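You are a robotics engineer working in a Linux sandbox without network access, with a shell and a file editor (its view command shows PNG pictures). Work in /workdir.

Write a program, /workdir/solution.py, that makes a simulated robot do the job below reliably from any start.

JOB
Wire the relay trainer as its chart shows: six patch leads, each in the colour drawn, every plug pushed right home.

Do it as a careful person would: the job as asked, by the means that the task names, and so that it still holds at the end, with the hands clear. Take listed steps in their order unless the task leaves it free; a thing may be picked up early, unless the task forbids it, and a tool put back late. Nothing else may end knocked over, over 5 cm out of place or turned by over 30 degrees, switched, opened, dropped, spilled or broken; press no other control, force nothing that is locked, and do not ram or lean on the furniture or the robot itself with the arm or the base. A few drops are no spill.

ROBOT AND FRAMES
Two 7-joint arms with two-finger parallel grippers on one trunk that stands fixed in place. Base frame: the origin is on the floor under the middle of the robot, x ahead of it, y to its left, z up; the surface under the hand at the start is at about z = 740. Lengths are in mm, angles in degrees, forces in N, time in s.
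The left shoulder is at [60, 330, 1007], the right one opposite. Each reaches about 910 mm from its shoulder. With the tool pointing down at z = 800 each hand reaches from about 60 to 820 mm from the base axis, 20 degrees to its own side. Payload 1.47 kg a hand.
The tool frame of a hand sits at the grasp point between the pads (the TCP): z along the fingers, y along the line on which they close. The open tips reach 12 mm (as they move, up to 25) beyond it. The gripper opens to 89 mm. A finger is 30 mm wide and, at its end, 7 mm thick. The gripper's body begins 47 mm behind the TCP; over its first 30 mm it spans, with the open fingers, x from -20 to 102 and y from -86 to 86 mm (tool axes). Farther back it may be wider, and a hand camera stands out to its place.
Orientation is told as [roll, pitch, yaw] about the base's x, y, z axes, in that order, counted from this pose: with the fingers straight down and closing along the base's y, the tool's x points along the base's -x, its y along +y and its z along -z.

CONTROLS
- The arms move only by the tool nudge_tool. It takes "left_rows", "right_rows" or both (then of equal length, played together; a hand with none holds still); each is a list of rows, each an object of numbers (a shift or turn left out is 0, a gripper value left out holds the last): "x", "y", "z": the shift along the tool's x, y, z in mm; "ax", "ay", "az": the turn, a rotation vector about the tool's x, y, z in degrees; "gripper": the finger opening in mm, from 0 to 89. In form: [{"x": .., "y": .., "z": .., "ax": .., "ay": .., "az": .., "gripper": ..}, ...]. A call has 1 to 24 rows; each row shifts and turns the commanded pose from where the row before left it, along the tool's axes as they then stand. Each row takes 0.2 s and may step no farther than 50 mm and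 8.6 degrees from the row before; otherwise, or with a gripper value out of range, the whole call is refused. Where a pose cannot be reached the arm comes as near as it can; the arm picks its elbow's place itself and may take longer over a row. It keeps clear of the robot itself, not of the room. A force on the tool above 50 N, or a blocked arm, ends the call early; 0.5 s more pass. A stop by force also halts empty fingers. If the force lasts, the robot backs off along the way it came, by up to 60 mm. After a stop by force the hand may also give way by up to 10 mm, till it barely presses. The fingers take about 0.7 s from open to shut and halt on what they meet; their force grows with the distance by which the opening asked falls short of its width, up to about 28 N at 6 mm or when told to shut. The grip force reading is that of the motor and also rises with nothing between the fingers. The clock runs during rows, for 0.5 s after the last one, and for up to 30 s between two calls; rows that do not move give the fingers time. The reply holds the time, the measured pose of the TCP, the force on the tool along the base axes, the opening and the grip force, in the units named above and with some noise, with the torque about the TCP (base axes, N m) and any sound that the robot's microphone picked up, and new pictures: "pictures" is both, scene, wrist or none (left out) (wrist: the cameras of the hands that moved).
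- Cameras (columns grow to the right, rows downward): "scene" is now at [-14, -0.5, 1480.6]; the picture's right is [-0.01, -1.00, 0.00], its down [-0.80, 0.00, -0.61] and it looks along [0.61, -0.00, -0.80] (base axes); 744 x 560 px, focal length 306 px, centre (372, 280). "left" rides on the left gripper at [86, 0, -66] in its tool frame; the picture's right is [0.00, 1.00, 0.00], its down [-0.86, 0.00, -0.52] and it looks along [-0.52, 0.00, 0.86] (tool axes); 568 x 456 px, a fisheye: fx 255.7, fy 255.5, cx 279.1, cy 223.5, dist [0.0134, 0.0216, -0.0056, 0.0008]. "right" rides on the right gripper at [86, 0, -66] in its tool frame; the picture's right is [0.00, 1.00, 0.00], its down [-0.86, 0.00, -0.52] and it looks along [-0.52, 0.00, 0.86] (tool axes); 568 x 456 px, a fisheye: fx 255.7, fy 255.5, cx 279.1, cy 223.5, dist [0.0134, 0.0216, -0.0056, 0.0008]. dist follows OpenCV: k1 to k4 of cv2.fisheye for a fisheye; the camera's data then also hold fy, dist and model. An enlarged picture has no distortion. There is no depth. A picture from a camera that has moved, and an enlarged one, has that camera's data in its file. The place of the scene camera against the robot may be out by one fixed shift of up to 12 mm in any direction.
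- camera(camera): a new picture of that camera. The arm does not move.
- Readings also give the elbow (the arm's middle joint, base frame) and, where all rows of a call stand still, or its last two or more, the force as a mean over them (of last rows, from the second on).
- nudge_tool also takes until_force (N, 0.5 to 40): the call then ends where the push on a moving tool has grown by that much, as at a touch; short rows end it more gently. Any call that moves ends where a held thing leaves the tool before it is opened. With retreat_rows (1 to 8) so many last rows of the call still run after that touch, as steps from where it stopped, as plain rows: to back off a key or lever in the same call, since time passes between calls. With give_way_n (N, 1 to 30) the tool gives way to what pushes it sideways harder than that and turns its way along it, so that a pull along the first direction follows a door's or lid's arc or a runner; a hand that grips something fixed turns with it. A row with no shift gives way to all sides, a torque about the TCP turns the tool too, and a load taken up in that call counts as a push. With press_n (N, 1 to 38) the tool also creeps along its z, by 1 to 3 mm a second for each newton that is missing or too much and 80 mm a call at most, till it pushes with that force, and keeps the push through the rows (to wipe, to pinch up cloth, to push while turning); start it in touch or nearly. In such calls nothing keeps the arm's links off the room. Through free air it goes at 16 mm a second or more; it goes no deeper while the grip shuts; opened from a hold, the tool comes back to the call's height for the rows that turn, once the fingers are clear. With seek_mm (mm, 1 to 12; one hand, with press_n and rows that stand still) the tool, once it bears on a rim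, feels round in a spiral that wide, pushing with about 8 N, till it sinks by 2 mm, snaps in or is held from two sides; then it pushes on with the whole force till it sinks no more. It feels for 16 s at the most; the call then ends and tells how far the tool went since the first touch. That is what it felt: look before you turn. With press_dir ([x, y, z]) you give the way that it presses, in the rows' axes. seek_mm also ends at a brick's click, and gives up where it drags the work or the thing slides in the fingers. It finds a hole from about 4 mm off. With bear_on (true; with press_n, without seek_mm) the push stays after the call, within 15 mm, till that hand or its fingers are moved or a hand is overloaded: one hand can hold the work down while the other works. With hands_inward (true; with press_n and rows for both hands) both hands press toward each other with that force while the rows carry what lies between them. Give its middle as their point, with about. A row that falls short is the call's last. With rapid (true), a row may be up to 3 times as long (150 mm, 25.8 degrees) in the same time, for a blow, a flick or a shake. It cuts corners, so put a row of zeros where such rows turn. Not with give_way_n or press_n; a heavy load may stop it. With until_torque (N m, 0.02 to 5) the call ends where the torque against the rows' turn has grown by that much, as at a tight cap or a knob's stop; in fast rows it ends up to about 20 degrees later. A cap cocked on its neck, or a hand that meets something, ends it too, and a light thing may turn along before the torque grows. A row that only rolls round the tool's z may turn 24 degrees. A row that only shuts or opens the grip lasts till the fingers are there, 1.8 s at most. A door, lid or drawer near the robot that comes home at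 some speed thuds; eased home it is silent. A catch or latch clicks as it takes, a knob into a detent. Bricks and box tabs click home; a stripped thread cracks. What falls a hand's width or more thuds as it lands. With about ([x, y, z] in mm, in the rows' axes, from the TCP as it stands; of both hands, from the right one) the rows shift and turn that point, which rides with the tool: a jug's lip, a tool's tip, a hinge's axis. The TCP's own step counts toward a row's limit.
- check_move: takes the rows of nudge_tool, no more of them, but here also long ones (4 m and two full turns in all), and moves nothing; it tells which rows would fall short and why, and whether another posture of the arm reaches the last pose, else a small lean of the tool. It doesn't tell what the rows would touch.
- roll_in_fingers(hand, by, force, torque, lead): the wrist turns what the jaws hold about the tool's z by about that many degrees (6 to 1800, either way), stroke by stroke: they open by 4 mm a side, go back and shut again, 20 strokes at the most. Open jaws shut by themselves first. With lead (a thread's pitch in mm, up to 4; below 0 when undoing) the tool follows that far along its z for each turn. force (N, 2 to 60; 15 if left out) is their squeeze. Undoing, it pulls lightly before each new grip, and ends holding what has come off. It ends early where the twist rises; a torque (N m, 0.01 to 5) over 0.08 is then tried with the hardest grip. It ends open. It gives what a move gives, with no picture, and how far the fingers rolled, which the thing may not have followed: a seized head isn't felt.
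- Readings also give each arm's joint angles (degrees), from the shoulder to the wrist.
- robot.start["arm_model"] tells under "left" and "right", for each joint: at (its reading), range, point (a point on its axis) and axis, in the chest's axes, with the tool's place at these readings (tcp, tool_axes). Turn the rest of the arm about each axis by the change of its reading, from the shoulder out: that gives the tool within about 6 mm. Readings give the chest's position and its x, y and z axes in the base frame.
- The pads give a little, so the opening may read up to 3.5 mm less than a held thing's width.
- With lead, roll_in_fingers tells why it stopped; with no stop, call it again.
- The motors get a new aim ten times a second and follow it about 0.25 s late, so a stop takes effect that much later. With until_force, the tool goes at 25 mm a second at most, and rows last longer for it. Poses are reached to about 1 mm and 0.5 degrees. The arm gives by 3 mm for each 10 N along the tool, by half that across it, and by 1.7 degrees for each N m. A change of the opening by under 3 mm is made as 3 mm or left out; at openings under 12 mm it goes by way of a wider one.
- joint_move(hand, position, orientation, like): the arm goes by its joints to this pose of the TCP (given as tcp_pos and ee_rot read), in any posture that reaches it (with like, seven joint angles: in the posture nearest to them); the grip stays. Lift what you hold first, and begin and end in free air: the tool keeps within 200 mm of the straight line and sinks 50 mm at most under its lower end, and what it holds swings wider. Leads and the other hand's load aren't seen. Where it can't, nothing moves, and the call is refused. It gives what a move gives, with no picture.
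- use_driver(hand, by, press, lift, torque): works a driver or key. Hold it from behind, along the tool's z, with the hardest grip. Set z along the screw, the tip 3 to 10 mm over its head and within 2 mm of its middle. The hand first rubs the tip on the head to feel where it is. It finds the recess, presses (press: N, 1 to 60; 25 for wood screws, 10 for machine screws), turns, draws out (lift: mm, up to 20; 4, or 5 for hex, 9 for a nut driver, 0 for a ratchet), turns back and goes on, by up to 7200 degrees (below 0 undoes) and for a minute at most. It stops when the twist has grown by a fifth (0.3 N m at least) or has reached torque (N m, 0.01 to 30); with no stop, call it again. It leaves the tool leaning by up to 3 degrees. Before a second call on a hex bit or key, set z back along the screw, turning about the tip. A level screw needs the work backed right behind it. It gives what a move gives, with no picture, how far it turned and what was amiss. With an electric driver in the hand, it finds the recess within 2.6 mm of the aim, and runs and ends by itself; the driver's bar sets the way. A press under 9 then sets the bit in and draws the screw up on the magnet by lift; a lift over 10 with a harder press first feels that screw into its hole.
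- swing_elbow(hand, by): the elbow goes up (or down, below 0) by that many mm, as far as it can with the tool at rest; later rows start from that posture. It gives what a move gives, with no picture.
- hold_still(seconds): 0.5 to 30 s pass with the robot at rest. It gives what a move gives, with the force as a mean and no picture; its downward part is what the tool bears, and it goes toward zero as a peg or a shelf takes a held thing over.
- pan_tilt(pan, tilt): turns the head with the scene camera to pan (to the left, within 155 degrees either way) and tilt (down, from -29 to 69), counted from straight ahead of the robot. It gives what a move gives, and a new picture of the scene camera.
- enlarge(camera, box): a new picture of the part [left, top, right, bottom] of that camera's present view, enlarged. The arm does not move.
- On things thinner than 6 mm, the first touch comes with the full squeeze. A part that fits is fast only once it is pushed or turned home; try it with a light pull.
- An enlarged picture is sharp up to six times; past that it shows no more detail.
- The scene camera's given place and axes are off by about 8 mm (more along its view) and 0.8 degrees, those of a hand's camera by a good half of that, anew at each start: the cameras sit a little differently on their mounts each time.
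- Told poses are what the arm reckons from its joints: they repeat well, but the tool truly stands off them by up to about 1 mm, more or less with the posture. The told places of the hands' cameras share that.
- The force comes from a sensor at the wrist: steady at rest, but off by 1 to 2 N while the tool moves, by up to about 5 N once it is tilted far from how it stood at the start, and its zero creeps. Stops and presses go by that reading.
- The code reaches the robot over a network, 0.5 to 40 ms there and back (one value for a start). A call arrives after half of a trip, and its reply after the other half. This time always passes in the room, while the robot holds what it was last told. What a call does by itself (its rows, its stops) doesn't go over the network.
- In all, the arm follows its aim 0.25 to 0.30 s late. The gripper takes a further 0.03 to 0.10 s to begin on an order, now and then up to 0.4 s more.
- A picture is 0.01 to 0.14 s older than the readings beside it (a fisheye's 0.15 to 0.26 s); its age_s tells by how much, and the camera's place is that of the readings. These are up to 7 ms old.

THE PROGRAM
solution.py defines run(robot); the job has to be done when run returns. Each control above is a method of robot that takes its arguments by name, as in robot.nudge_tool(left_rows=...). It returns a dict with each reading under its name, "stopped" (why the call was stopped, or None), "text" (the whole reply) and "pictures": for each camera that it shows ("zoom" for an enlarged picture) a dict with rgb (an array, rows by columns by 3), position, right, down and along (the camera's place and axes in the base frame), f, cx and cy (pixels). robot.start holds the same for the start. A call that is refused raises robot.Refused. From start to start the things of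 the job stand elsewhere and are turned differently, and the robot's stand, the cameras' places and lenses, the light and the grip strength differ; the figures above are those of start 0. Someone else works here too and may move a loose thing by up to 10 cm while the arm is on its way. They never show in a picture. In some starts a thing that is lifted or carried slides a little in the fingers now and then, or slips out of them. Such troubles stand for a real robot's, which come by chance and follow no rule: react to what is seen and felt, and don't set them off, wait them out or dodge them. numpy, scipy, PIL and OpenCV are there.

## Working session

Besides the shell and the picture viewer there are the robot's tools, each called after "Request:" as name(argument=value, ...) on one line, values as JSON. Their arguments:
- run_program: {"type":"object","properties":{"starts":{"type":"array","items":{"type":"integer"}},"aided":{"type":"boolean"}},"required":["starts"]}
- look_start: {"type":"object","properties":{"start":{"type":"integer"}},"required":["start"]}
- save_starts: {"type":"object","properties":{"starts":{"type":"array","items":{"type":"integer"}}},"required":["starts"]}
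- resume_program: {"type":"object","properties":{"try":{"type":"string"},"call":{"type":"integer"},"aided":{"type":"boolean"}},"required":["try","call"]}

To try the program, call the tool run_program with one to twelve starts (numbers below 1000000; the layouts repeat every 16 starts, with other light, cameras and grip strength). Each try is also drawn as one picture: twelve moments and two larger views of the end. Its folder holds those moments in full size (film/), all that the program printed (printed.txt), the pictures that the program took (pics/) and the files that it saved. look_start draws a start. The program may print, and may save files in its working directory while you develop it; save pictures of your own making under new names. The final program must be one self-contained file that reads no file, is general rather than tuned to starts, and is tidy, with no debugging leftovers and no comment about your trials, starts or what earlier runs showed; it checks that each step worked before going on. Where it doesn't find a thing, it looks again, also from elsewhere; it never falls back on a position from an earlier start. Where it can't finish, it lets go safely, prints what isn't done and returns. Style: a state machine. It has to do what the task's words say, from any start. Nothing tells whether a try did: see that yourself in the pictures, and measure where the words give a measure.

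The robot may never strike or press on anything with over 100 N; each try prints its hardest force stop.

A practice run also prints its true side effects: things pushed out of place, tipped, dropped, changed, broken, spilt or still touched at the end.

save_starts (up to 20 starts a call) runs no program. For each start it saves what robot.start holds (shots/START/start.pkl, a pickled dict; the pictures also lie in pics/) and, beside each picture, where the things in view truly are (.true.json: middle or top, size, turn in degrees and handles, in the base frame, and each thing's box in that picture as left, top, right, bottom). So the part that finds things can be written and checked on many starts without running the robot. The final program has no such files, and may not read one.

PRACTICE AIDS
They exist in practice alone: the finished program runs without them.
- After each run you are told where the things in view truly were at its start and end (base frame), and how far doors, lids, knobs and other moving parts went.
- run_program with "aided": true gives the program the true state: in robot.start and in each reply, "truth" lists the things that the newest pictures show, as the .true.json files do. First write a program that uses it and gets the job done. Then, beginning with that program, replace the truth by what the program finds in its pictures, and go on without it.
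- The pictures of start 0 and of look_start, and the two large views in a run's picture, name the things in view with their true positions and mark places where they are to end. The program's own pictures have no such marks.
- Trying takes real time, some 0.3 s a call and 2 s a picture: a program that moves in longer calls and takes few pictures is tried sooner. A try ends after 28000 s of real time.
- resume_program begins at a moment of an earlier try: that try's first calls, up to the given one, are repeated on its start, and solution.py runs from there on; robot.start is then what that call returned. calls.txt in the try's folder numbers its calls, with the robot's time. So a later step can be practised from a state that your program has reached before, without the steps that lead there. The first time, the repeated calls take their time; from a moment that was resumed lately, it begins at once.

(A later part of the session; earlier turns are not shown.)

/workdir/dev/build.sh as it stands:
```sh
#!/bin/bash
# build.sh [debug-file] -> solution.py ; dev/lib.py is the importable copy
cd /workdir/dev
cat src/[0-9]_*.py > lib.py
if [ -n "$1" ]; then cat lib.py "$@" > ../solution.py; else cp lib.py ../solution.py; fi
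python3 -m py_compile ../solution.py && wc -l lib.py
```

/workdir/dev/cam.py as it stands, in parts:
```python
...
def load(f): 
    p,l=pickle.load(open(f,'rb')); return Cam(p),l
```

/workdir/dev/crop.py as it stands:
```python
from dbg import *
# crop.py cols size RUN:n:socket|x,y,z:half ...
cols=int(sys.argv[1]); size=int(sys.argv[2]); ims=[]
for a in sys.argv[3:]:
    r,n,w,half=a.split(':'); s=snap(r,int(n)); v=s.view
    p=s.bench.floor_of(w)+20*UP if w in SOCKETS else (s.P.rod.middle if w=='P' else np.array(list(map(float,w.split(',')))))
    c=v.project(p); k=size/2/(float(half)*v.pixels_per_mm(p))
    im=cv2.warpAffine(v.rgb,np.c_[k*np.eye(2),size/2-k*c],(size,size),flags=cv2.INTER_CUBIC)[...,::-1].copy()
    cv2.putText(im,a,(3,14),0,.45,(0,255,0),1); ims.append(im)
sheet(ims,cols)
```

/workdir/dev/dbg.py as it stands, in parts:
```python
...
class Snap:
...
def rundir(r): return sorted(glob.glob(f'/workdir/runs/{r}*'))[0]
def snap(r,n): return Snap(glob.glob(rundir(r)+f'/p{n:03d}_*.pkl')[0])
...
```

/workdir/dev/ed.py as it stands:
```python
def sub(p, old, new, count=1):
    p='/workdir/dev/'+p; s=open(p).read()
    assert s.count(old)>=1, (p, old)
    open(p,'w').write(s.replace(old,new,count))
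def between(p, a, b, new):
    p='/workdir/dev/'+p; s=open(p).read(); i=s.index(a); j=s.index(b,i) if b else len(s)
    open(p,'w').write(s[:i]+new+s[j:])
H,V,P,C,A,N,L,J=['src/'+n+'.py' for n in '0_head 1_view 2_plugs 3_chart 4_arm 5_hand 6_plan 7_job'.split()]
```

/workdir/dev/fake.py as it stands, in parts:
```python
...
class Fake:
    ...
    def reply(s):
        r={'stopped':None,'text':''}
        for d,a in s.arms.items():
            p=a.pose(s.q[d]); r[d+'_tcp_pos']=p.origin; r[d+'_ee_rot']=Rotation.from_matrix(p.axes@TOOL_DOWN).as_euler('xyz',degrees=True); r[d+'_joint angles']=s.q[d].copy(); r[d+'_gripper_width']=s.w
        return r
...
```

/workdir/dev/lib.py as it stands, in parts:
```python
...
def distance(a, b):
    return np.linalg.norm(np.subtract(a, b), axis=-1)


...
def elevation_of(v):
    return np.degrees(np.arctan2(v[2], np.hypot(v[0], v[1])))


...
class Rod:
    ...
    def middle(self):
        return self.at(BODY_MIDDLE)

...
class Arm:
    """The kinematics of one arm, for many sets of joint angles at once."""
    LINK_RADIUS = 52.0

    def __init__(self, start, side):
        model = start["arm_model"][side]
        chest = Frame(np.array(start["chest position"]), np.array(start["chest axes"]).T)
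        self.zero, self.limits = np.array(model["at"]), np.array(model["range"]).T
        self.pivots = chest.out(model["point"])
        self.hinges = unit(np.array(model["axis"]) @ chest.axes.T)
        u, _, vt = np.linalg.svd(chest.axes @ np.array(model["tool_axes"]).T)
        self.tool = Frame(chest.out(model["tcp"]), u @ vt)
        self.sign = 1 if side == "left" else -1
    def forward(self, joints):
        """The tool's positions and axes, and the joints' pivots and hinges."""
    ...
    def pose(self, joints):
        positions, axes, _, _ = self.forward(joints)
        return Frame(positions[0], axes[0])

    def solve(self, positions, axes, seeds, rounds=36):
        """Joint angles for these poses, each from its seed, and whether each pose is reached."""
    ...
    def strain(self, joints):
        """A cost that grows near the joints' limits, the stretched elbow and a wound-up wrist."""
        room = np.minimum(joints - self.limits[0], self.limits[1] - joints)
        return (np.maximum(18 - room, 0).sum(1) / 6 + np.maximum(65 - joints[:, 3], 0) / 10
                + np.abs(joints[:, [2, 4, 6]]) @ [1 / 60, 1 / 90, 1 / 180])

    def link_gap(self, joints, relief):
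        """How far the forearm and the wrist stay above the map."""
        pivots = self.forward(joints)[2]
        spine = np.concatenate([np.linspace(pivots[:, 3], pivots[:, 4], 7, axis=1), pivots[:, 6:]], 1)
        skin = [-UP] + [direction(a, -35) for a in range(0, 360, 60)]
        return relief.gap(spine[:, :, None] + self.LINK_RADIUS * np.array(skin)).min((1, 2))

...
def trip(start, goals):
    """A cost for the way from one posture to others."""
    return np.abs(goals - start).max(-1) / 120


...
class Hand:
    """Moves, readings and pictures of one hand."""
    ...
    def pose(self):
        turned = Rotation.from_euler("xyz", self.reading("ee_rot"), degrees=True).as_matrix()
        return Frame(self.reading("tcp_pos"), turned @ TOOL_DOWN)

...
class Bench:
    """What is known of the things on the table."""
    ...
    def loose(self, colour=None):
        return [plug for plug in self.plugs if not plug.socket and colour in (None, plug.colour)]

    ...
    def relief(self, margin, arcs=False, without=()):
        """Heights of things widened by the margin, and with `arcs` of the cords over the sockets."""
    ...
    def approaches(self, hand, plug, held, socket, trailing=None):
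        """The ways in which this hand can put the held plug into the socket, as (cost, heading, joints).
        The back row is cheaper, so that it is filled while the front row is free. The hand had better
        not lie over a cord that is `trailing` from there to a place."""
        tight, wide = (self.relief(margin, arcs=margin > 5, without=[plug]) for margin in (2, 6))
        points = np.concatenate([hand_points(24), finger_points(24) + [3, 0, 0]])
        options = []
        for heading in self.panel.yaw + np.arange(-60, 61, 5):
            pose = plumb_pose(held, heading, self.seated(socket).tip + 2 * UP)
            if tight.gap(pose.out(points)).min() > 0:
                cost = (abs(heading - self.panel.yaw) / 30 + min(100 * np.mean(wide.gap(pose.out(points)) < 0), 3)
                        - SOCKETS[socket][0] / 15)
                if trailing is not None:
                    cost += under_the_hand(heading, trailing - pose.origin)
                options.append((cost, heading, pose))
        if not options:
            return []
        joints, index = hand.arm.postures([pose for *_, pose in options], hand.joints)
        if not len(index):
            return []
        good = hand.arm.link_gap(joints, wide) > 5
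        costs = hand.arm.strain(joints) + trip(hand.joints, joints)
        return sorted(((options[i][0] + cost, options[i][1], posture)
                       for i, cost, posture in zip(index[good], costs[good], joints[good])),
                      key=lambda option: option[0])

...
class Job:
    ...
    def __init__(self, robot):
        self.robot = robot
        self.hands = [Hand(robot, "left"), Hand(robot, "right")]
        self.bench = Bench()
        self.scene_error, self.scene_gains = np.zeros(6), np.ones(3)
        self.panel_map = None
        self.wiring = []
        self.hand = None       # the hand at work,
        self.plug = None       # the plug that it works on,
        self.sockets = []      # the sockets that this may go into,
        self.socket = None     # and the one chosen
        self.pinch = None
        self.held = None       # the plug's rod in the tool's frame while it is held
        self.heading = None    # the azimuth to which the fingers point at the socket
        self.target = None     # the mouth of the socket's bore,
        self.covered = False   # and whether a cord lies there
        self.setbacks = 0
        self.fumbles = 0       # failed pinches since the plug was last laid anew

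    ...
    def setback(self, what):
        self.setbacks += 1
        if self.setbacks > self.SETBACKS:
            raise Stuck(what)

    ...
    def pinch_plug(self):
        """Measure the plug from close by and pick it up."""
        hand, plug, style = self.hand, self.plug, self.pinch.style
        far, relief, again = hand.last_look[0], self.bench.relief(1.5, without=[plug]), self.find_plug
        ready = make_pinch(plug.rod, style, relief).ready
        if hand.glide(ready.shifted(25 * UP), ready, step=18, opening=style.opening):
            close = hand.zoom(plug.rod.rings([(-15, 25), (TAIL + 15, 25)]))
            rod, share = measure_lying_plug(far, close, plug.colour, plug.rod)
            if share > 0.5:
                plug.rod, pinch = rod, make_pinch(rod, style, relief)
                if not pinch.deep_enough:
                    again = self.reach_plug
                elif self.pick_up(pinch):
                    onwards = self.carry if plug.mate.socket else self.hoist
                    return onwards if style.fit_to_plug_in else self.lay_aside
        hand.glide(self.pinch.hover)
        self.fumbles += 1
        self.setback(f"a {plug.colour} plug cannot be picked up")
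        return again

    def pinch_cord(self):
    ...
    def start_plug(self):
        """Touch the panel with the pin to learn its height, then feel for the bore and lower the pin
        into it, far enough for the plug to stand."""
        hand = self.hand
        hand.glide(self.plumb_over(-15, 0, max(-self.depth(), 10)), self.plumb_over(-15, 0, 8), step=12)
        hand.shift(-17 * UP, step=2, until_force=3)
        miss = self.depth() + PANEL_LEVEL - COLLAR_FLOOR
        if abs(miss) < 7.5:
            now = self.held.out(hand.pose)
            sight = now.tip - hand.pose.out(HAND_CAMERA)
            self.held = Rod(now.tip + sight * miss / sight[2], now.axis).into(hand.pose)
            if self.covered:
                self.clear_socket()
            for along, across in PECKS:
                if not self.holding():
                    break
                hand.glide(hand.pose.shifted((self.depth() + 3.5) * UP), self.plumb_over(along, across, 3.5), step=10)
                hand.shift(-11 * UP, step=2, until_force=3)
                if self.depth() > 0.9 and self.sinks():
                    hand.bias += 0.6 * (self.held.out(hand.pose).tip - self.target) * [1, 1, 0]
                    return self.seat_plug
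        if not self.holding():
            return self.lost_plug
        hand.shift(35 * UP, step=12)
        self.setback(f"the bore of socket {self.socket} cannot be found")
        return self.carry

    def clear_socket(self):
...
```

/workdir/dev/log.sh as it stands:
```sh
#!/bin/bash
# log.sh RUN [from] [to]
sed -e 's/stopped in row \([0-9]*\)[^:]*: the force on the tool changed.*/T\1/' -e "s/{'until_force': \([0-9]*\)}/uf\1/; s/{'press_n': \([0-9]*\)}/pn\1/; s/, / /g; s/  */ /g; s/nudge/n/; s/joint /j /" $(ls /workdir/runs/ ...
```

```bash
cd /workdir; grep -l "on something" runs/*/log.txt runs/*/printed.txt 2>/dev/null; grep -h "on something" runs/*/log.txt | sed 's/.*(\([a-z ]* on something[a-z ]*\)).*/\1/' | sort | uniq -c; cat dev/dbg.py; W=200 dev/log.sh 028_start84 120 150
```

```text
runs/020_start16/log.txt
runs/020_start27/log.txt
runs/026_start74/log.txt
runs/028_start80/log.txt
runs/005_start0/printed.txt
     13 forearm on something outside
      1 hand on something outside
import pickle,glob,time,sys,os
from lib import *
np.set_printoptions(precision=2,suppress=True,linewidth=180)
GAINS=pickle.load(open('/workdir/dev/gains.pkl','rb')) if os.path.exists('/workdir/dev/gains.pkl') else {}
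RUNS=[f'018_start{k}' for k in range(12)]+[f'020_start{k}' for k in (12,13,14,15,16,17,18,19,24,25,26,27)]
R22=sorted(os.path.basename(d) for d in glob.glob('/workdir/runs/022_start*'))
class Snap:
    def __init__(s,f):
        d=pickle.load(open(f,'rb')); s.__dict__.update(d); s.f=f
        cam=d['args'].get('camera','scene'); pic=list(d['reply']['pictures'].values())[0]
        s.tool=Frame(*d['poses'][cam]) if cam!='scene' else None
        g=(d.get('gains') or GAINS.get(f.split('/')[-2],{})).get(cam,np.ones(3))
        s.view=View(pic,np.eye(3),d['scene_error'],g) if cam=='scene' else View(pic,s.tool.axes,d['errors'][cam],g)
        s.bench=b=Bench(); b.panel=d['panel'] and Frame(*d['panel']); b.chart=d['chart'] and Frame(*d['chart'])
        b.plugs=[Plug(c,Rod(t,a),socket=k) for c,t,a,k in d['plugs']]
        for i,p in enumerate(b.plugs): p.mate=b.plugs[i^1]
        s.P=None if d['plug'] is None else b.plugs[d['plug']]
        s.H=d['held'] and Rod(*d['held'])
        T=d['reply'].get('truth') or []; s.T=T['things'] if isinstance(T,dict) else T
    def true(s,rod,colour=None):
        T=[t for t in s.T if t['name']==(colour or s.P.colour)+' plug']
        if not T: return None
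        t=min(T,key=lambda t:distance(t['centre'],rod.at(29.5))); return rod.at(29.5)-t['centre'],t.get('tilt')
def rundir(r): return sorted(glob.glob(f'/workdir/runs/{r}*'))[0]
def snap(r,n): return Snap(glob.glob(rundir(r)+f'/p{n:03d}_*.pkl')[0])
def snaps(r,state='',call=None):
    for f in sorted(glob.glob(rundir(r)+f'/p*_{state}*.pkl')):
        s=Snap(f)
        if call is None or s.call==call: yield s
def say(rod): return f'mid{rod.at(29.5)} az{azimuth_of(rod.axis):.1f} el{elevation_of(rod.axis):.1f}'
def overlay(view,rod,held=False,size=420,half=45,text=''):
    c=view.project(rod.middle); k=size/2/(half*view.pixels_per_mm(rod.middle))
    im=cv2.warpAffine(view.rgb,np.c_[k*np.eye(2),size/2-k*c],(size,size),flags=cv2.INTER_CUBIC)[...,::-1].copy()
    for p in (view.project(plug_edges(rod,view.frame.origin,held)[0])-c)*k+size/2: cv2.circle(im,(int(p[0]*8),int(p[1]*8)),8,(0,255,0),-1,cv2.LINE_AA,3)
    cv2.putText(im,text,(3,14),0,.45,(255,255,255),1)
    return im
def sheet(ims,cols=4):
    h=max(i.shape[0] for i in ims);w=max(i.shape[1] for i in ims)
    ims=[np.pad(i,((0,h-i.shape[0]),(0,w-i.shape[1]),(0,0))) for i in ims]
    while len(ims)%cols: ims.append(np.zeros_like(ims[0]))
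    cv2.imwrite('/workdir/v/m.png',np.vstack([np.hstack(ims[i:i+cols]) for i in range(0,len(ims),cols)]))
> withdraw 
 #131 n l t219 [596.4 53.5 832.5] F[0.4 -0.8 0.3] w24.0 
 #132 n l t220 [596.3 53.2 829.2] F[0.3 -1.2 0.1] w24.0 uf5 T2
 #133 n l t221 [596.4 53.2 828.9] F[0.2 -1.2 0.2] w24.0 uf5 T1
 #134 n l t222 [596.5 53.3 828.9] F[0.2 -0.9 0.2] w24.0 
 #135 n l t223 [596.7 53.4 828.8] F[0.0 -1.1 0.6] w24.0 uf6 T1
 #136 n l t224 [596.4 53.2 829.3] F[-0.2 -0.6 0.5] w24.0 uf6 T1
 #137 n l t225 [596.5 53.2 829.2] F[-0.1 -0.7 0.4] w32.1 
 #138 n l t230 [508.4 37.4 839.6] F[0.0 -0.8 0.2] w32.1 uf8 
 #139 n l t233 [508.6 36.9 897.1] F[0.1 -1.0 0.1] w32.1 uf8 
> choose 
> reach_plug ('red' '+2' 'mid[ 625. -344.4 746.3] az89 el0')
 #140 j l t236 [443.9 318.3 948.6] F[0.2 -0.7 0.4] w32.1 [9 -35 -1 173 30 -4 -23] 6 
 #141 j l t238 [380.4 600.3 1000.3] F[0.2 -0.5 0.4] w32.1 [-39 -11 -1 123 0 68 -40] 1 
 #142 j r t241 [624.5 -354.7 851.7] F[-0.5 -0.6 0.2] w24.0 [-6 28 -3 100 25 58 66] 0 
 Style(lean=20 roll=0 skew=0 flip=False) depth 6.5 over 0
> pinch_plug ('red' '+2' 'mid[ 624.9 -343. 746.3] az90 el-0')
 #145 n r t244 [625.2 -354.3 788.1] F[-0.3 -0.5 0.1] w20.8 
 measure_lying_plug mid[ 624.7 -343.5 746.3] az90 el-0 share 1.00
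 #148 n r t248 [624.9 -354.6 785.6] F[-0.5 -0.6 0.0] w20.8 
 #149 n r t250 [625.3 -354.3 768.6] F[-0.6 -0.6 0.7] w20.8 uf3 T7
 #150 n r t251 [625.3 -354.2 768.6] F[-0.5 -0.5 0.2] w12.7 
 #151 n r t253 [624.4 -354.2 838.6] F[-0.3 -0.4 -0.2] w12.7 
> hoist 
 #152 n r t258 [581.0 -372.2 1184.5] F[1.3 0.7 -0.8] w12.7 
 hang True [ 581. -372.2 1184.5] 11 [-3. 0. 0. 85. -5. 80. 18.]
 #153 n r t263 [455.1 -374.1 1184.1] F[1.2 0.9 -1.0] w12.7 
 hang True [ 455.1 -374.1 1184.1] 11 [ -3. -24. -1. 109. -4. 80. 17.]
 #154 n r t268 [336.5 -89.3 1184.7] F[0.5 -0.2 -0.4] w12.7 
 hang True [ 336.5 -89.3 1184.7] 11 [ 25. -30. 8. 112. 11. 84. -27.]
 #155 n r t270 [384.5 -106.4 1074.6] F[0.4 -0.1 0.0] w12.7 
```

```bash
cd /workdir; for r in 020_start16 020_start27 026_start74; do echo == $r; W=230 dev/log.sh $r | grep -B9 "on something" | grep -E "^ #[0-9]+ j|on something|held \[" ; done; grep -E "#13[2356] " runs/028_start84/log.txt | cut -c1-260;  W=200 dev/log.sh 028_start84 100 121
```

```text
== 020_start16
 #422 n r t702 [548.3 125.9 810.5] F[0.6 0.3 0.4] w23.9 stopped in row 2 (right hand): the arm was blocked (forearm on something outside); the commanded pose is now the measured one
== 020_start27
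 #333 n r t564 [626.6 -157.2 810.4] F[-0.7 -0.7 -0.4] w24.0 stopped in row 2 (right hand): the arm was blocked (hand on something outside); the commanded pose is now the measured one
== 026_start74
 #72 j r t119 [529.7 -197.5 863.7] F[0.2 0.8 0.0] w12.9 [-45 54 39 151 -40 -69 -35] 1 
 held [-38.2 0.4 29.1] [-0.983 -0.0 0.184] now mid[ 547.5 -185.4 849.9] az59 el-90 target [ 596.8 -200.1 785.1]
 #81 n r t133 [579.9 -211.2 834.9] F[-0.1 0.8 -0.2] w12.9 d-10.6 pn9 stopped in row 3 (right hand): the arm was blocked (forearm on something outside); the commanded pose is now the measured one
 #84 n r t138 [578.1 -212.6 834.6] F[0.2 1.2 -0.1] w12.9 d-10.2 pn9 stopped in row 4 (right hand): the arm was blocked (forearm on something outside); the commanded pose is now the measured one
 #94 n r t150 [580.8 -214.2 823.2] F[0.3 1.2 0.1] w12.9 d1.1 uf3 stopped in row 5 (right hand): the arm was blocked (forearm on something outside); the commanded pose is now the measured one
 #95 n r t151 [580.8 -214.5 824.5] F[0.2 1.1 0.2] w12.9 d-0.2 pn9 stopped in row 3 (right hand): the arm was blocked (forearm on something outside); the commanded pose is now the measured one
 held [-36.3 0.8 27.7] [-0.981 0.0 0.194] now mid[ 546.9 -187.4 847.8] az45 el-90 target [ 596.8 -200.2 785.1]
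 #114 n r t177 [581.2 -213.7 813.3] F[-3.5 -2.1 0.0] w12.9 d11.1 pn15 stopped in row 5 (right hand): the arm was blocked (forearm on something outside); the commanded pose is now the measured one
   #132 nudge l t220 [596.3, 53.2, 829.2] F[0.3, -1.2, 0.1] w24.0  {'until_force': 5}    stopped in row 2 (left hand): the force on the tool changed by as much as was asked; the commanded pose now lies on the row's line
   #133 nudge l t221 [596.4, 53.2, 828.9] F[0.2, -1.2, 0.2] w24.0  {'until_force': 5}    stopped in row 1 (left hand): the force on the tool changed by as much as was asked; the commanded pose now lies on the row's line
   #135 nudge l t223 [596.7, 53.4, 828.8] F[0.0, -1.1, 0.6] w24.0  {'until_force': 6}    stopped in row 1 (left hand): the force on the tool changed by as much as was asked; the commanded pose now lies on the row's line
   #136 nudge l t224 [596.4, 53.2, 829.3] F[-0.2, -0.6, 0.5] w24.0  {'until_force': 6}    stopped in row 1 (left hand): the force on the tool changed by as much as was asked; the commanded pose now lies on the row's line
 #113 n l t189 [575.7 48.0 825.1] F[-0.7 -0.6 1.1] w12.7 d-0.4 uf3 T7
 #114 n l t191 [590.3 49.8 828.7] F[-0.3 -1.0 0.3] w12.7 d-3.1 
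 #115 n l t192 [590.6 50.3 824.5] F[-0.2 -0.7 0.5] w12.7 d1.1 uf3 T5
 #116 n l t194 [590.3 51.6 816.7] F[1.0 -0.7 3.4] w12.7 d8.9 pn9 
 #117 n l t196 [589.7 51.5 808.8] F[0.8 -1.7 9.4] w12.7 d16.7 pn15 ['heard: snap'] 
> seat_plug 
 #118 n l t198 [589.7 51.5 808.7] F[-0.1 -1.0 0.2] w23.5 
 #119 n l t199 [599.1 54.7 836.6] F[0.0 -1.0 -0.1] w23.5 
 #120 n l t200 [598.8 52.6 843.4] F[0.1 -0.9 0.2] w23.5 
 #121 n l t201 [598.9 52.8 843.4] F[0.3 -0.3 -0.1] w5.9 
 #122 n l t202 [599.6 53.1 841.7] F[0.0 0.1 10.9] w5.9 pn12 
 #123 n l t204 [599.1 53.5 840.4] F[-0.8 -0.2 20.7] w5.9 pn22 
 #124 n l t206 [598.6 53.3 836.5] F[-1.5 -0.7 29.4] w5.9 pn30 
 #125 n l t208 [597.8 53.0 835.7] F[-0.1 -0.9 37.9] w5.9 pn38 
 #126 n l t210 [597.9 53.0 835.8] F[2.7 -2.4 24.3] w5.9 pn24 
 #127 n l t212 [597.3 52.9 835.3] F[0.5 -1.6 29.0] w5.9 pn30 
 #128 n l t214 [596.6 52.9 834.6] F[-1.2 -0.4 37.7] w5.9 pn38 
 #129 n l t216 [596.3 52.7 834.4] F[-0.5 -0.9 15.2] w5.9 pn16 
 #130 n l t217 [596.4 52.6 834.5] F[-0.4 -0.4 3.3] w5.9 pn2 
 home +1 True bias [0.1 1.1 0. ]
> withdraw 
 #131 n l t219 [596.4 53.5 832.5] F[0.4 -0.8 0.3] w24.0 
```

```bash
cd /workdir; W=200 dev/log.sh 028_start84 88 100; ls runs/028_start84/film; grep -E "^(13[0-9]) " runs/028_start84/calls.txt | cut -c1-300 | head -12; python3 dev/crop.py 2 640 028_start84:109:+1:130 028_start84:143:+1:250 2>&1 | tail -1; ls runs/028_start84/p1[0-4]*
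```

```text
 #102 n l t173 [396.8 71.7 769.8] F[-0.2 -0.7 0.1] w21.9 uf3 
 #103 n l t174 [396.9 71.7 769.9] F[-0.2 -0.7 0.3] w12.7 
 #104 n l t176 [396.3 71.7 839.7] F[-0.1 -0.4 -0.1] w12.7 
> carry 
 #105 j l t178 [483.4 37.3 849.8] F[-0.4 -0.9 0.4] w12.7 [2 13 33 149 6 -21 17] 0 
 #106 j l t180 [527.0 20.5 855.6] F[0.4 -0.5 0.3] w12.7 [36 28 12 139 38 -49 6] 0 
 #107 j l t181 [570.1 4.0 860.4] F[-0.1 -0.6 0.1] w12.7 [54 51 3 103 77 -64 -28] 0 
> aim 
 measure_held_plug mid[-3. 0.1 21. ] az-180 el19 share 0.83
 held [-30.9 0.1 30.8] [-0.944 -0.001 0.331] now mid[588.4 6.9 850.5] az-153 el-89 target [609. 53.2 785.3]
> start_plug 
 #112 n l t187 [576.2 48.0 832.6] F[-0.2 -0.9 0.2] w12.7 d-7.8 
 #113 n l t189 [575.7 48.0 825.1] F[-0.7 -0.6 1.1] w12.7 d-0.4 uf3 T7
00_0s.png
01_38s.png
02_69s.png
03_127s.png
04_181s.png
05_250s.png
06_350s.png
07_487s.png
08_633s.png
09_781s.png
10_912s.png
11_977s.png
130 218.7 s nudge_tool
131 219.7 s nudge_tool
132 220.9 s nudge_tool
133 222.1 s nudge_tool
134 223.1 s nudge_tool
135 224.0 s nudge_tool
136 225.3 s nudge_tool
137 229.7 s nudge_tool
138 232.6 s nudge_tool
139 235.9 s joint_move
IndexError: list index out of range
runs/028_start84/p100_pinch_plug.pkl
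runs/028_start84/p109_aim.pkl
runs/028_start84/p111_aim.pkl
runs/028_start84/p144_reach_plug.pkl
runs/028_start84/p147_pinch_plug.pkl
```

```bash
cd /workdir; python3 - <<'E'
import cv2,numpy as np,pickle
a=cv2.imread('runs/028_start84/film/05_250s.png'); b=cv2.imread('runs/028_start84/film/04_181s.png')
d=pickle.load(open('runs/028_start84/p109_aim.pkl','rb')); c=d['reply']['pictures']['left']['rgb'][...,::-1]
print(a.shape,c.shape)
f=lambda im: cv2.resize(im,(750,int(750*im.shape[0]/im.shape[1])))
ims=[f(b),f(a),f(c)]
h=max(i.shape[0] for i in ims)
ims=[np.pad(i,((0,h-i.shape[0]),(0,0),(0,0))) for i in ims]
cv2.imwrite('v/m.png',np.hstack(ims))
E
```

```text
(400, 640, 3) (456, 568, 3)
```

View /workdir/v/m.png

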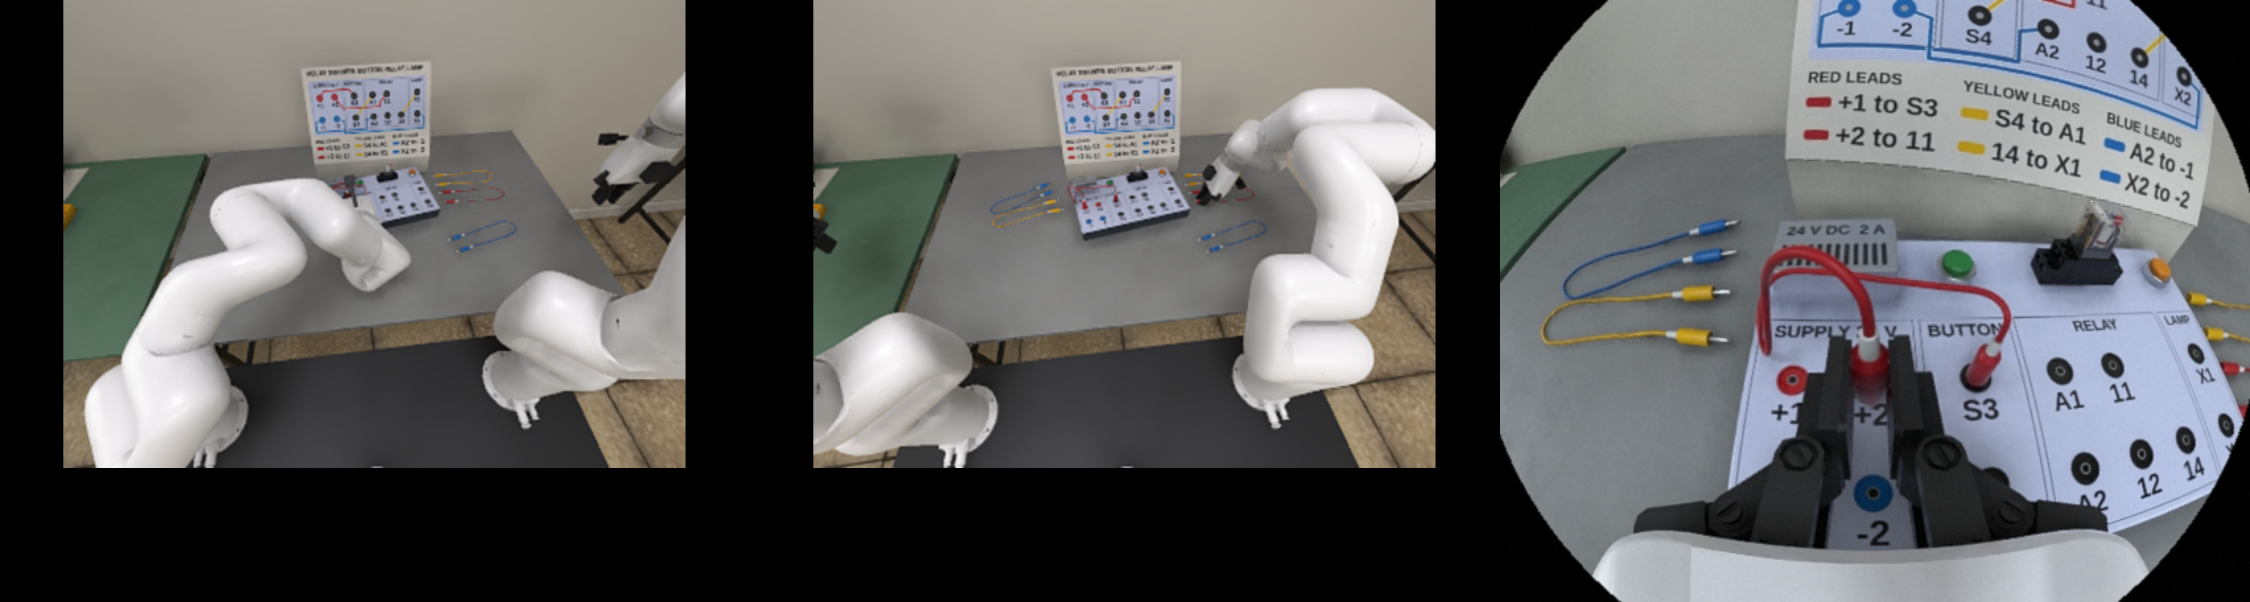

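```bash
cd /workdir/dev; cat > e48.py <<'E'
from dbg import *
start=pickle.load(open(sorted(glob.glob('/workdir/shots/*/start.pkl'))[0],'rb'))
import re
for r,n,tcp in (('028_start80',321,[604.6,-152.3,830.3]),('026_start74',74,[579.9,-211.2,834.9])):
    s=snap(r,n); side=s.hand; arm=Arm(start,side); q=np.array(s.reply[side+'_joint angles'])
    print(r,q,s.reply[side+'_elbow'],s.reply[side+'_tcp_pos'],arm.pose(q).origin, s.bench.panel.origin,s.bench.panel.yaw, s.reply['chest position'])
    q2,ok=arm.solve(np.array([tcp]),s.tool.axes,[q],rounds=10)
    print(q2,ok); print(arm.forward(q2)[2][0]); print(s.tool.axes[:,2])
    print('gap',arm.link_gap(q2,s.bench.relief(6)))
    print([ (p.colour,p.rod.middle.round()) for p in s.bench.loose()])
print(arm.zero,arm.limits)
E
python3 e48.py; cd ..; ls runs/028_start80/film; grep -n "^32[0-9] " runs/028_start80/calls.txt
```

```text
00_0s.png
01_31s.png
02_75s.png
03_115s.png
04_181s.png
05_263s.png
06_408s.png
07_565s.png
08_698s.png
09_817s.png
10_1016s.png
11_1087s.png
320:320 558.2 s hold_still
321:321 558.2 s enlarge
322:322 562.5 s nudge_tool
323:323 564.8 s nudge_tool
324:324 565.9 s nudge_tool
325:325 566.8 s joint_move
326:326 567.8 s hold_still
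327:327 567.8 s camera
328:328 568.9 s hold_still
329:329 568.9 s enlargeTraceback (most recent call last):
  File "/workdir/dev/e48.py", line 5, in <module>
    s=snap(r,n); side=s.hand; arm=Arm(start,side); q=np.array(s.reply[side+'_joint angles'])
                                                              ~~~~~~~^^^^^^^^^^^^^^^^^^^^^^
KeyError: 'right_joint angles'
```

```bash
cd /workdir/dev; cat > e48.py <<'E'
from dbg import *
start=pickle.load(open(sorted(glob.glob('/workdir/shots/*/start.pkl'))[0],'rb'))
for r,n,tcp,q in (('028_start80',321,[604.6,-152.3,830.3],[-56,74,56,142,-41,-44,-51]),('026_start74',74,[579.9,-211.2,834.9],[-45,54,39,151,-40,-69,-35])):
    s=Snap(sorted(glob.glob(rundir(r)+'/p*_aim.pkl'),key=lambda f:abs(int(os.path.basename(f)[1:4])-n))[0]); side=s.hand; arm=Arm(start,side); q=np.array(q,float)
    print(r,q,arm.pose(q).origin, s.tool.origin,s.bench.panel.origin,s.bench.panel.yaw)
    q2,ok=arm.solve(np.array([tcp]),s.tool.axes,[q],rounds=10)
    print(q2,ok); print(arm.forward(q2)[2][0]); print(s.tool.axes[:,2])
    print('gap',arm.link_gap(q2,s.bench.relief(6)))
print(arm.zero,arm.limits)
im=cv2.imread('/workdir/runs/028_start80/film/07_565s.png'); cv2.imwrite('/workdir/v/m.png',cv2.resize(im,None,fx=2,fy=2,interpolation=cv2.INTER_CUBIC))
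E
python3 e48.py
```

```text
028_start80 [-56.  74.  56. 142. -41. -44. -51.] [ 565.84 -137.65  858.69] [ 565.1 -134.4  855.6] [637.33  26.65 786.  ] 1.5430784882721724
[[-56.92  81.77  55.18 131.67 -48.77 -35.86 -48.47]] [ True]
[[  59.93 -330.11 1006.8 ]
 [  59.93 -330.11 1006.8 ]
 [ 218.13 -573.11 1048.82]
 [ 256.64 -553.23 1019.13]
 [ 390.1  -295.82  821.13]
 [ 390.1  -295.82  821.13]
 [ 502.95 -259.53  854.98]]
[ 0.68  0.72 -0.17]
gap [29.44]
026_start74 [-45.  54.  39. 151. -40. -69. -35.] [ 530.33 -202.52  862.99] [ 529.7 -197.6  863.3] [616.92 -51.46 785.91] -4.433179988971304
[[-43.9   60.47  37.29 138.96 -44.23 -62.33 -31.71]] [ True]
[[  59.93 -330.11 1006.8 ]
 [  59.93 -330.11 1006.8 ]
 [ 243.55 -506.9  1151.27]
 [ 280.5  -498.31 1114.92]
 [ 349.57 -326.56  816.58]
 [ 349.57 -326.56  816.58]
 [ 460.07 -296.78  862.42]]
[ 0.8   0.57 -0.18]
gap [24.97]
[  41.07   -7.3   -11.55  114.1    -1.48   73.07 -150.03] [[-175. -116. -175.   -3. -175.  -95. -175.]
 [ 175.  118.  175.  181.  175.  178.  175.]]
```

View /workdir/v/m.png

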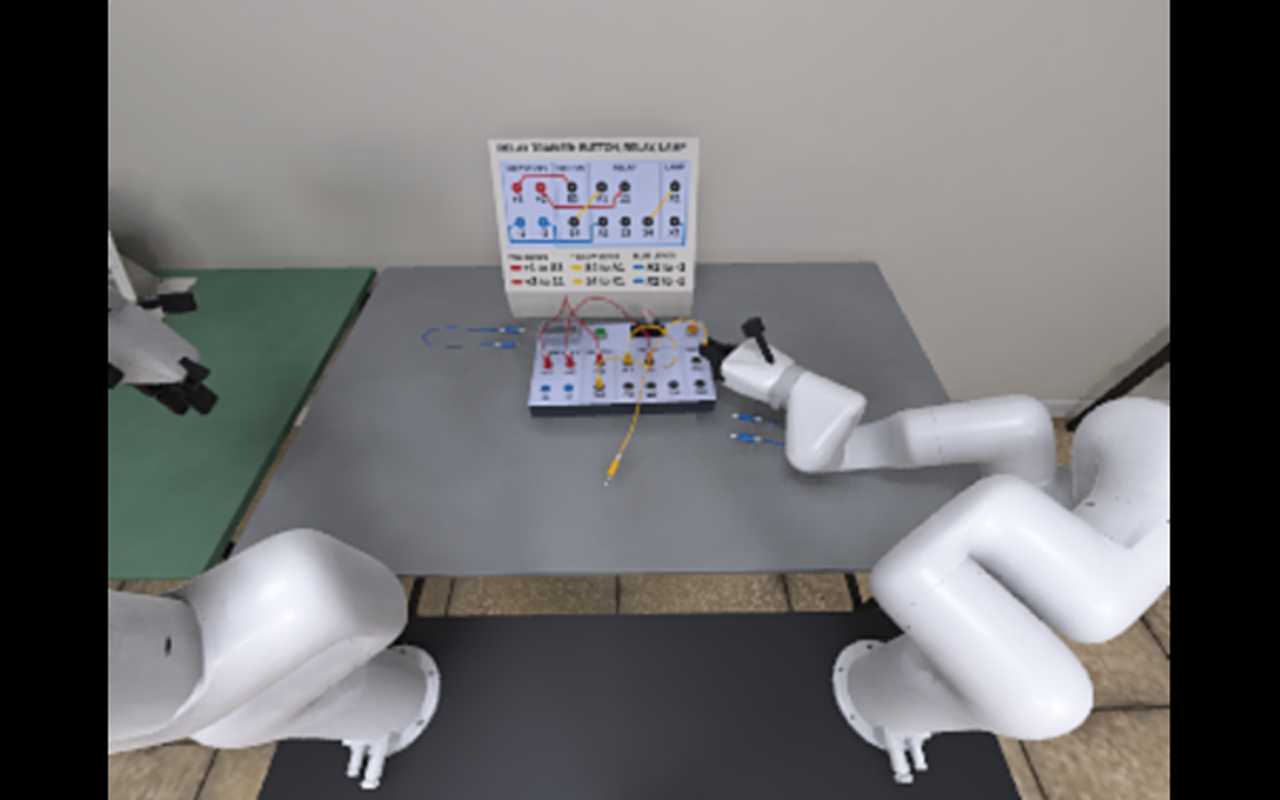

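```bash
cd /workdir/dev; cat > e49.py <<'E'
from dbg import *
import re
start=pickle.load(open(sorted(glob.glob('/workdir/shots/*/start.pkl'))[0],'rb'))
arms={s[0]:Arm(start,s) for s in ('left','right')}
rows=[]
for f in sorted(glob.glob('/workdir/runs/02[0-9]_*/log.txt')):
    q={}; state=''; cur=None
    for l in open(f):
        if l.startswith('> '):
            state=l.split()[1]
            if state=='start_plug': cur=dict(run=f.split('/')[-2],low=None,blocked=False); rows.append(cur)
            continue
        m=re.match(r'\s+#(\d+) (joint|nudge) ([lr]) t\d+ (\[.*?\]) F',l)
        if not m: continue
        tcp=np.array(eval(m[4])); h=m[3]
        if m[2]=='joint':
            q[h]=np.array(eval(re.findall(r'\[[-\d, ]+\]',l)[-1]),float); continue
        if state in('start_plug','seat_plug') and cur is not None and h in q:
            b='on something' in l
            if cur['blocked'] and not b: continue
            if b and (not cur['blocked'] or tcp[2]>cur['low'][2]) or (not b and (cur['low'] is None or tcp[2]<cur['low'][2])):
                cur.update(low=tcp,q=q[h],h=h,n=m[1]); cur['blocked']|=b
out=[]
for c in rows:
    if c['low'] is None: continue
    arm=arms[c['h']]; p=arm.pose(c['q'])
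    if distance(p.origin,c['low'])>130: continue
    q,ok=arm.solve(np.array([c['low']]),p.axes,[c['q']],rounds=10)
    _,_,pv,hg=arm.forward(q)
    out.append((pv[0,4,2]-740,hg[0,5,2],c['blocked'],c['run'],c['n'],c['h'],q[0].round().astype(int).tolist(),round(elevation_of(p.axes[:,2])),pv[0,4].round()))
pickle.dump(out,open('/tmp/w.pkl','wb'))
print(len(out))
for o in sorted(out,key=lambda o:o[0]-(60*abs(o[1])+45*np.sqrt(1-o[1]**2)))[:40]: print(f'{o[0]:.0f} {o[1]:.2f}',*o[2:])
print([ (round(o[0]),round(o[1],2),o[3]) for o in out if o[2]])
print(np.percentile([o[0] for o in out],[1,5,10,25,50,75]))
E
python3 e49.py
```

```text
629
65 0.78 False 023_start42 421 l [102, 81, -50, 139, 49, -44, 52] -9 [284. 161. 805.]
59 -0.24 False 028_start76 164 r [59, 56, -19, 128, 31, -69, 14] -14 [ 326. -120.  799.]
59 -0.21 False 023_start42 158 r [46, 53, -14, 132, 25, -75, 12] -14 [ 333. -169.  799.]
77 0.73 True 028_start80 373 r [-59, 84, 56, 131, -52, -34, -47] -8 [ 393. -300.  817.]
78 0.74 True 028_start80 333 r [-57, 83, 55, 131, -50, -35, -48] -9 [ 391. -296.  818.]
75 0.52 True 026_start74 81 r [-44, 61, 37, 139, -44, -63, -32] -10 [ 349. -324.  815.]
80 0.73 True 028_start80 365 r [-57, 82, 55, 131, -50, -35, -47] -9 [ 391. -299.  820.]
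81 0.73 True 028_start80 357 r [-57, 82, 55, 131, -50, -35, -46] -9 [ 391. -298.  821.]
71 -0.39 False 022_start43 237 l [57, 69, -2, 80, 52, -51, -24] -15 [ 367. -110.  811.]
82 0.72 True 028_start80 349 r [-57, 81, 55, 132, -50, -36, -46] -9 [ 391. -297.  822.]
84 0.75 True 028_start80 341 r [-57, 82, 56, 132, -48, -36, -49] -9 [ 389. -294.  824.]
86 -0.81 False 024_start65 323 r [92, 78, -51, 144, 44, -43, 55] -13 [ 303. -221.  826.]
87 0.88 True 026_start74 114 r [-71, 87, 56, 140, -42, -34, -64] -11 [ 348. -324.  827.]
92 0.74 True 028_start80 325 r [-57, 80, 56, 133, -47, -37, -48] -9 [ 389. -293.  832.]
87 -0.53 False 020_start14 333 l [64, 68, -2, 77, 72, -54, -34] -19 [ 311. -159.  827.]
88 -0.52 False 020_start25 721 l [62, 67, -2, 81, 77, -58, -33] -19 [ 319. -142.  828.]
78 -0.22 False 020_start26 492 l [61, 56, 0, 110, 62, -63, -13] -19 [270. -50. 818.]
91 -0.51 False 020_start25 123 l [54, 66, -1, 82, 74, -56, -31] -20 [ 381. -101.  831.]
82 -0.29 False 020_start17 122 l [58, 57, -1, 104, 66, -61, -18] -19 [309. -56. 822.]
85 -0.34 False 022_start38 430 l [59, 62, -1, 93, 53, -53, -21] -19 [320. -97. 825.]
88 0.42 False 020_start26 419 r [63, 61, 0, 94, 79, -63, -27] -20 [286. 113. 828.]
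86 -0.36 False 020_start14 372 l [67, 59, -1, 99, 73, -61, -22] -20 [ 252. -108.  826.]
88 -0.38 False 020_start17 435 l [67, 59, 0, 98, 77, -63, -24] -20 [ 249. -116.  828.]
88 -0.38 False 020_start13 127 l [53, 60, -1, 96, 70, -58, -24] -20 [365. -55. 828.]
91 -0.46 False 028_start86 273 l [61, 63, -1, 87, 72, -57, -30] -19 [ 325. -119.  831.]
84 -0.29 False 022_start33 114 l [58, 57, 0, 105, 67, -62, -17] -19 [300. -59. 824.]
90 -0.44 False 020_start14 123 l [62, 62, -1, 89, 71, -56, -28] -20 [ 313. -118.  830.]
85 -0.30 False 028_start85 73 l [50, 61, 0, 94, 46, -51, -19] -19 [379. -53. 825.]
92 -0.46 False 027_start69 114 l [60, 62, 0, 90, 79, -62, -31] -20 [ 319. -115.  832.]
83 0.24 False 024_start67 278 r [62, 55, 1, 110, 65, -64, -16] -19 [258.  56. 823.]
87 0.34 False 020_start16 345 r [61, 58, 0, 100, 68, -59, -21] -20 [293.  84. 827.]
95 0.56 True 020_start16 422 r [65, 67, -1, 79, 80, -59, -35] -20 [294. 165. 835.]
84 -0.28 False 028_start84 118 l [51, 56, 0, 107, 69, -63, -17] -20 [341. -18. 824.]
87 0.33 False 020_start18 419 r [57, 58, 0, 101, 69, -60, -21] -20 [320.  62. 827.]
91 -0.41 False 022_start34 438 l [62, 61, -1, 93, 69, -58, -25] -19 [ 302. -110.  831.]
90 -0.39 False 024_start69 112 l [52, 60, -1, 95, 70, -58, -25] -20 [370. -57. 830.]
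88 -0.33 False 028_start86 112 l [51, 62, -1, 91, 48, -50, -20] -19 [387. -59. 828.]
84 0.26 False 020_start24 501 r [62, 56, 1, 106, 55, -59, -15] -20 [266.  71. 824.]
88 -0.33 False 024_start75 112 l [53, 58, -1, 100, 65, -59, -21] -20 [357. -42. 828.]
82 0.19 False 020_start12 499 r [61, 54, 1, 111, 49, -61, -11] -20 [261.  48. 822.]
[(95, np.float64(0.56), '020_start16'), (86, np.float64(0.0), '020_start27'), (75, np.float64(0.52), '026_start74'), (87, np.float64(0.88), '026_start74'), (92, np.float64(0.74), '028_start80'), (78, np.float64(0.74), '028_start80'), (84, np.float64(0.75), '028_start80'), (82, np.float64(0.72), '028_start80'), (81, np.float64(0.73), '028_start80'), (80, np.float64(0.73), '028_start80'), (77, np.float64(0.73), '028_start80')]
[77.27 81.31 82.82 84.99 87.58 90.53]
```

```bash
cd /workdir/dev; cp lib.py lib_old.py; python3 - <<'E'
from ed import *
sub(A,'''        pivots = self.forward(joints)[2]
        spine = np.concatenate([np.linspace(pivots[:, 3], pivots[:, 4], 7, axis=1), pivots[:, 6:]], 1)
''','''        _, _, pivots, hinges = self.forward(joints)
        wrist = pivots[:, 5:6] + self.WRIST_HALF_WIDTH * hinges[:, 5:6] * [[-1], [1]]
        spine = np.concatenate([np.linspace(pivots[:, 3], pivots[:, 4], 7, axis=1), wrist, pivots[:, 6:]], 1)
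''')
sub(A,'''    LINK_RADIUS = 52.0
''','''    LINK_RADIUS = 52.0
    WRIST_HALF_WIDTH = 45.0
''')
sub(L,'''        good = hand.arm.link_gap(joints, wide) > 5
        costs = hand.arm.strain(joints) + trip(hand.joints, joints)
''','''        gaps = hand.arm.link_gap(joints, wide)
        good, costs = gaps > 8, hand.arm.strain(joints) + trip(hand.joints, joints) + np.maximum(25 - gaps, 0) / 10
''')
sub(J,'''        self.setback(f"the bore of socket {self.socket} cannot be found")
        return self.carry
''','''        self.fumbles += 1
        self.setback(f"the bore of socket {self.socket} cannot be found")
        return self.carry if self.fumbles < 2 else self.lay_aside
''')
sub(J,"# failed pinches since the plug was last laid anew","# failed tries since the plug was last laid anew")
E
./build.sh debug.py; cat > e50.py <<'E'
from dbg import *
import lib, lib_old, types
start=pickle.load(open(sorted(glob.glob('/workdir/shots/*/start.pkl'))[0],'rb'))
rob=types.SimpleNamespace(start=start)
res=[]
for d in sorted(glob.glob('/workdir/runs/028_*')+glob.glob('/workdir/runs/024_*')):
    fs=sorted(glob.glob(d+'/p*_aim.pkl'))[1::2]
    for f in fs:
        s=Snap(f); o=[]
        for m in lib_old,lib:
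            b=m.Bench(); b.__dict__.update(s.bench.__dict__)
            h=m.Hand(rob,s.hand); h.reply={s.hand+'_joint angles':[25,-15,8,150,20,0,-20]}
            w=b.approaches(h,s.P,s.H,s.socket,trailing=s.P.mate.rod.middle)
            if w:
                g=lib.Arm(start,s.hand).link_gap(w[0][2][None],s.bench.relief(6,arcs=True,without=[s.P]))[0]
                o.append((round(w[0][0],1),round(w[0][1]-b.panel.yaw),round(g),len(w)))
            else: o.append(None)
        res.append((f.split('runs/')[1],s.hand[0],s.socket,round(np.degrees(np.arcsin(s.H.axis[2]))),*o))
        if o[1] is None or o[0] is None or o[0][1]!=o[1][1] or o[1][2]<18: print(*res[-1])
print(len(res))
E
time python3 e50.py
```

```text
2108 lib.py
024_start64/p266_aim.pkl r S4 20 (np.float64(6.2), 0, 22, 83) (np.float64(6.3), 10, 26, 83)
024_start64/p502_aim.pkl r -2 20 (np.float64(6.6), 15, 24, 56) (np.float64(6.6), 20, 26, 56)
024_start65/p318_aim.pkl r X1 13 (np.float64(4.4), -15, -3, 18) (np.float64(6.3), 60, 51, 14)
024_start65/p359_aim.pkl r 14 20 (np.float64(6.3), 0, 23, 87) (np.float64(6.3), -10, 28, 87)
024_start66/p262_aim.pkl l S4 20 (np.float64(6.1), 0, 24, 88) (np.float64(6.1), -5, 26, 88)
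024_start67/p271_aim.pkl r S4 20 (np.float64(6.1), 0, 24, 88) (np.float64(6.2), 5, 26, 88)
024_start68/p110_aim.pkl l +1 20 (np.float64(2.0), 0, 24, 85) (np.float64(2.1), -5, 26, 85)
024_start69/p106_aim.pkl l +1 20 (np.float64(2.1), -5, 23, 82) (np.float64(2.1), -10, 25, 82)
024_start69/p419_aim.pkl l -1 20 (np.float64(6.2), 0, 23, 83) (np.float64(6.3), -10, 27, 83)
024_start70/p258_aim.pkl l S4 20 (np.float64(6.4), -10, 23, 79) (np.float64(6.4), -15, 25, 79)
024_start71/p108_aim.pkl l S3 20 (np.float64(2.1), 0, 24, 78) (np.float64(2.1), -5, 26, 78)
024_start72/p402_aim.pkl l A2 20 (np.float64(6.0), 0, 23, 71) (np.float64(6.1), -5, 25, 71)
024_start74/p428_aim.pkl l A2 20 (np.float64(6.1), 0, 24, 64) (np.float64(6.1), -5, 26, 64)
024_start75/p069_aim.pkl l S3 20 (np.float64(2.5), -20, 24, 69) (np.float64(2.5), -25, 26, 69)
024_start75/p107_aim.pkl l +1 20 (np.float64(2.0), 0, 22, 83) (np.float64(2.1), -10, 26, 83)
024_start75/p262_aim.pkl l S4 20 (np.float64(6.6), -15, 23, 71) (np.float64(6.6), -20, 25, 71)
024_start75/p421_aim.pkl l -1 20 (np.float64(6.2), 0, 24, 84) (np.float64(6.2), -5, 26, 84)
028_start76/p157_aim.pkl r 11 13 (np.float64(2.3), 10, -6, 16) (np.float64(5.4), -5, 19, 10)
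028_start78/p108_aim.pkl l S3 20 (np.float64(2.2), -10, 24, 74) (np.float64(2.2), -15, 26, 74)
028_start78/p268_aim.pkl l S4 20 (np.float64(6.3), 0, 22, 81) (np.float64(6.3), -10, 25, 81)
028_start78/p398_aim.pkl l A2 20 (np.float64(6.6), -5, 21, 62) (np.float64(6.9), 0, 22, 62)
028_start79/p400_aim.pkl l A2 20 (np.float64(6.1), 0, 24, 67) (np.float64(6.2), -5, 27, 67)
028_start80/p273_aim.pkl r S4 20 (np.float64(6.2), 0, 22, 83) (np.float64(6.3), 10, 26, 83)
028_start80/p323_aim.pkl r X1 10 (np.float64(4.7), 45, -27, 16) (np.float64(5.3), 55, 30, 11)
028_start80/p331_aim.pkl r X1 9 (np.float64(4.7), 45, -27, 16) (np.float64(5.4), 55, 30, 11)
028_start80/p339_aim.pkl r X1 9 (np.float64(4.7), 45, -28, 16) (np.float64(5.4), 55, 29, 11)
028_start80/p347_aim.pkl r X1 9 (np.float64(4.7), 45, -28, 16) (np.float64(5.5), 55, 30, 11)
028_start80/p355_aim.pkl r X1 9 (np.float64(4.7), 45, -28, 16) (np.float64(5.5), 55, 30, 11)
028_start80/p363_aim.pkl r X1 9 (np.float64(4.7), 45, -28, 16) (np.float64(5.5), 55, 30, 11)
028_start80/p371_aim.pkl r X1 9 (np.float64(4.7), 45, -28, 16) (np.float64(5.5), 55, 31, 11)
028_start81/p358_aim.pkl r 14 20 (np.float64(6.3), 0, 23, 87) (np.float64(6.3), -10, 28, 87)
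028_start82/p270_aim.pkl l S4 20 (np.float64(6.1), 0, 24, 88) (np.float64(6.1), -5, 26, 88)
028_start84/p111_aim.pkl l +1 20 (np.float64(2.0), 0, 24, 83) (np.float64(2.1), -5, 26, 83)
028_start85/p107_aim.pkl l +1 20 (np.float64(2.1), -5, 23, 82) (np.float64(2.1), -10, 25, 82)
028_start85/p427_aim.pkl l -1 20 (np.float64(6.2), 0, 23, 82) (np.float64(6.3), -10, 27, 82)
028_start86/p266_aim.pkl l S4 20 (np.float64(6.3), -10, 24, 79) (np.float64(6.3), -15, 26, 79)
299
real	0m24.966s
user	0m24.395s
sys	0m0.600s
```

```bash
cd /workdir; grep -h "measure_held_plug" runs/02[0-8]_*/log.txt | sed 's/.* el\(-*[0-9]*\) .*/\1/' | sort -n | uniq -c | tr '\n' ';'; echo; grep -H "measure_held_plug" runs/02[0-8]_*/log.txt | grep -E " el(-?[0-9]|1[0-5]|2[9]|3[0-9]) " | cut -c6-110 | awk -F/ '!s[$1]++'
```

```text
      1 8;      6 9;      4 10;      2 11;      1 12;      3 13;      2 14;      4 15;     13 16;     43 17;     54 18;    408 19;    192 20;     38 21;      3 22;      2 23;      1 24;      1 26;      3 27;
020_start24/log.txt:   measure_held_plug mid[-4.9 -0.  24.6] az-180 el15 share 0.91
023_start39/log.txt:   measure_held_plug mid[-4.9  1.  24.5] az180 el15 share 0.93
023_start42/log.txt:   measure_held_plug mid[-8.2 -0.2 24.9] az-180 el14 share 0.90
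024_start65/log.txt:   measure_held_plug mid[-3.2  0.7 24.5] az180 el13 share 0.86
026_start74/log.txt:   measure_held_plug mid[-9.6  0.3 24. ] az180 el10 share 0.89
028_start76/log.txt:   measure_held_plug mid[-7.3  0.  24.8] az180 el13 share 0.85
028_start80/log.txt:   measure_held_plug mid[-1.8  0.6 24. ] az180 el10 share 0.83
```

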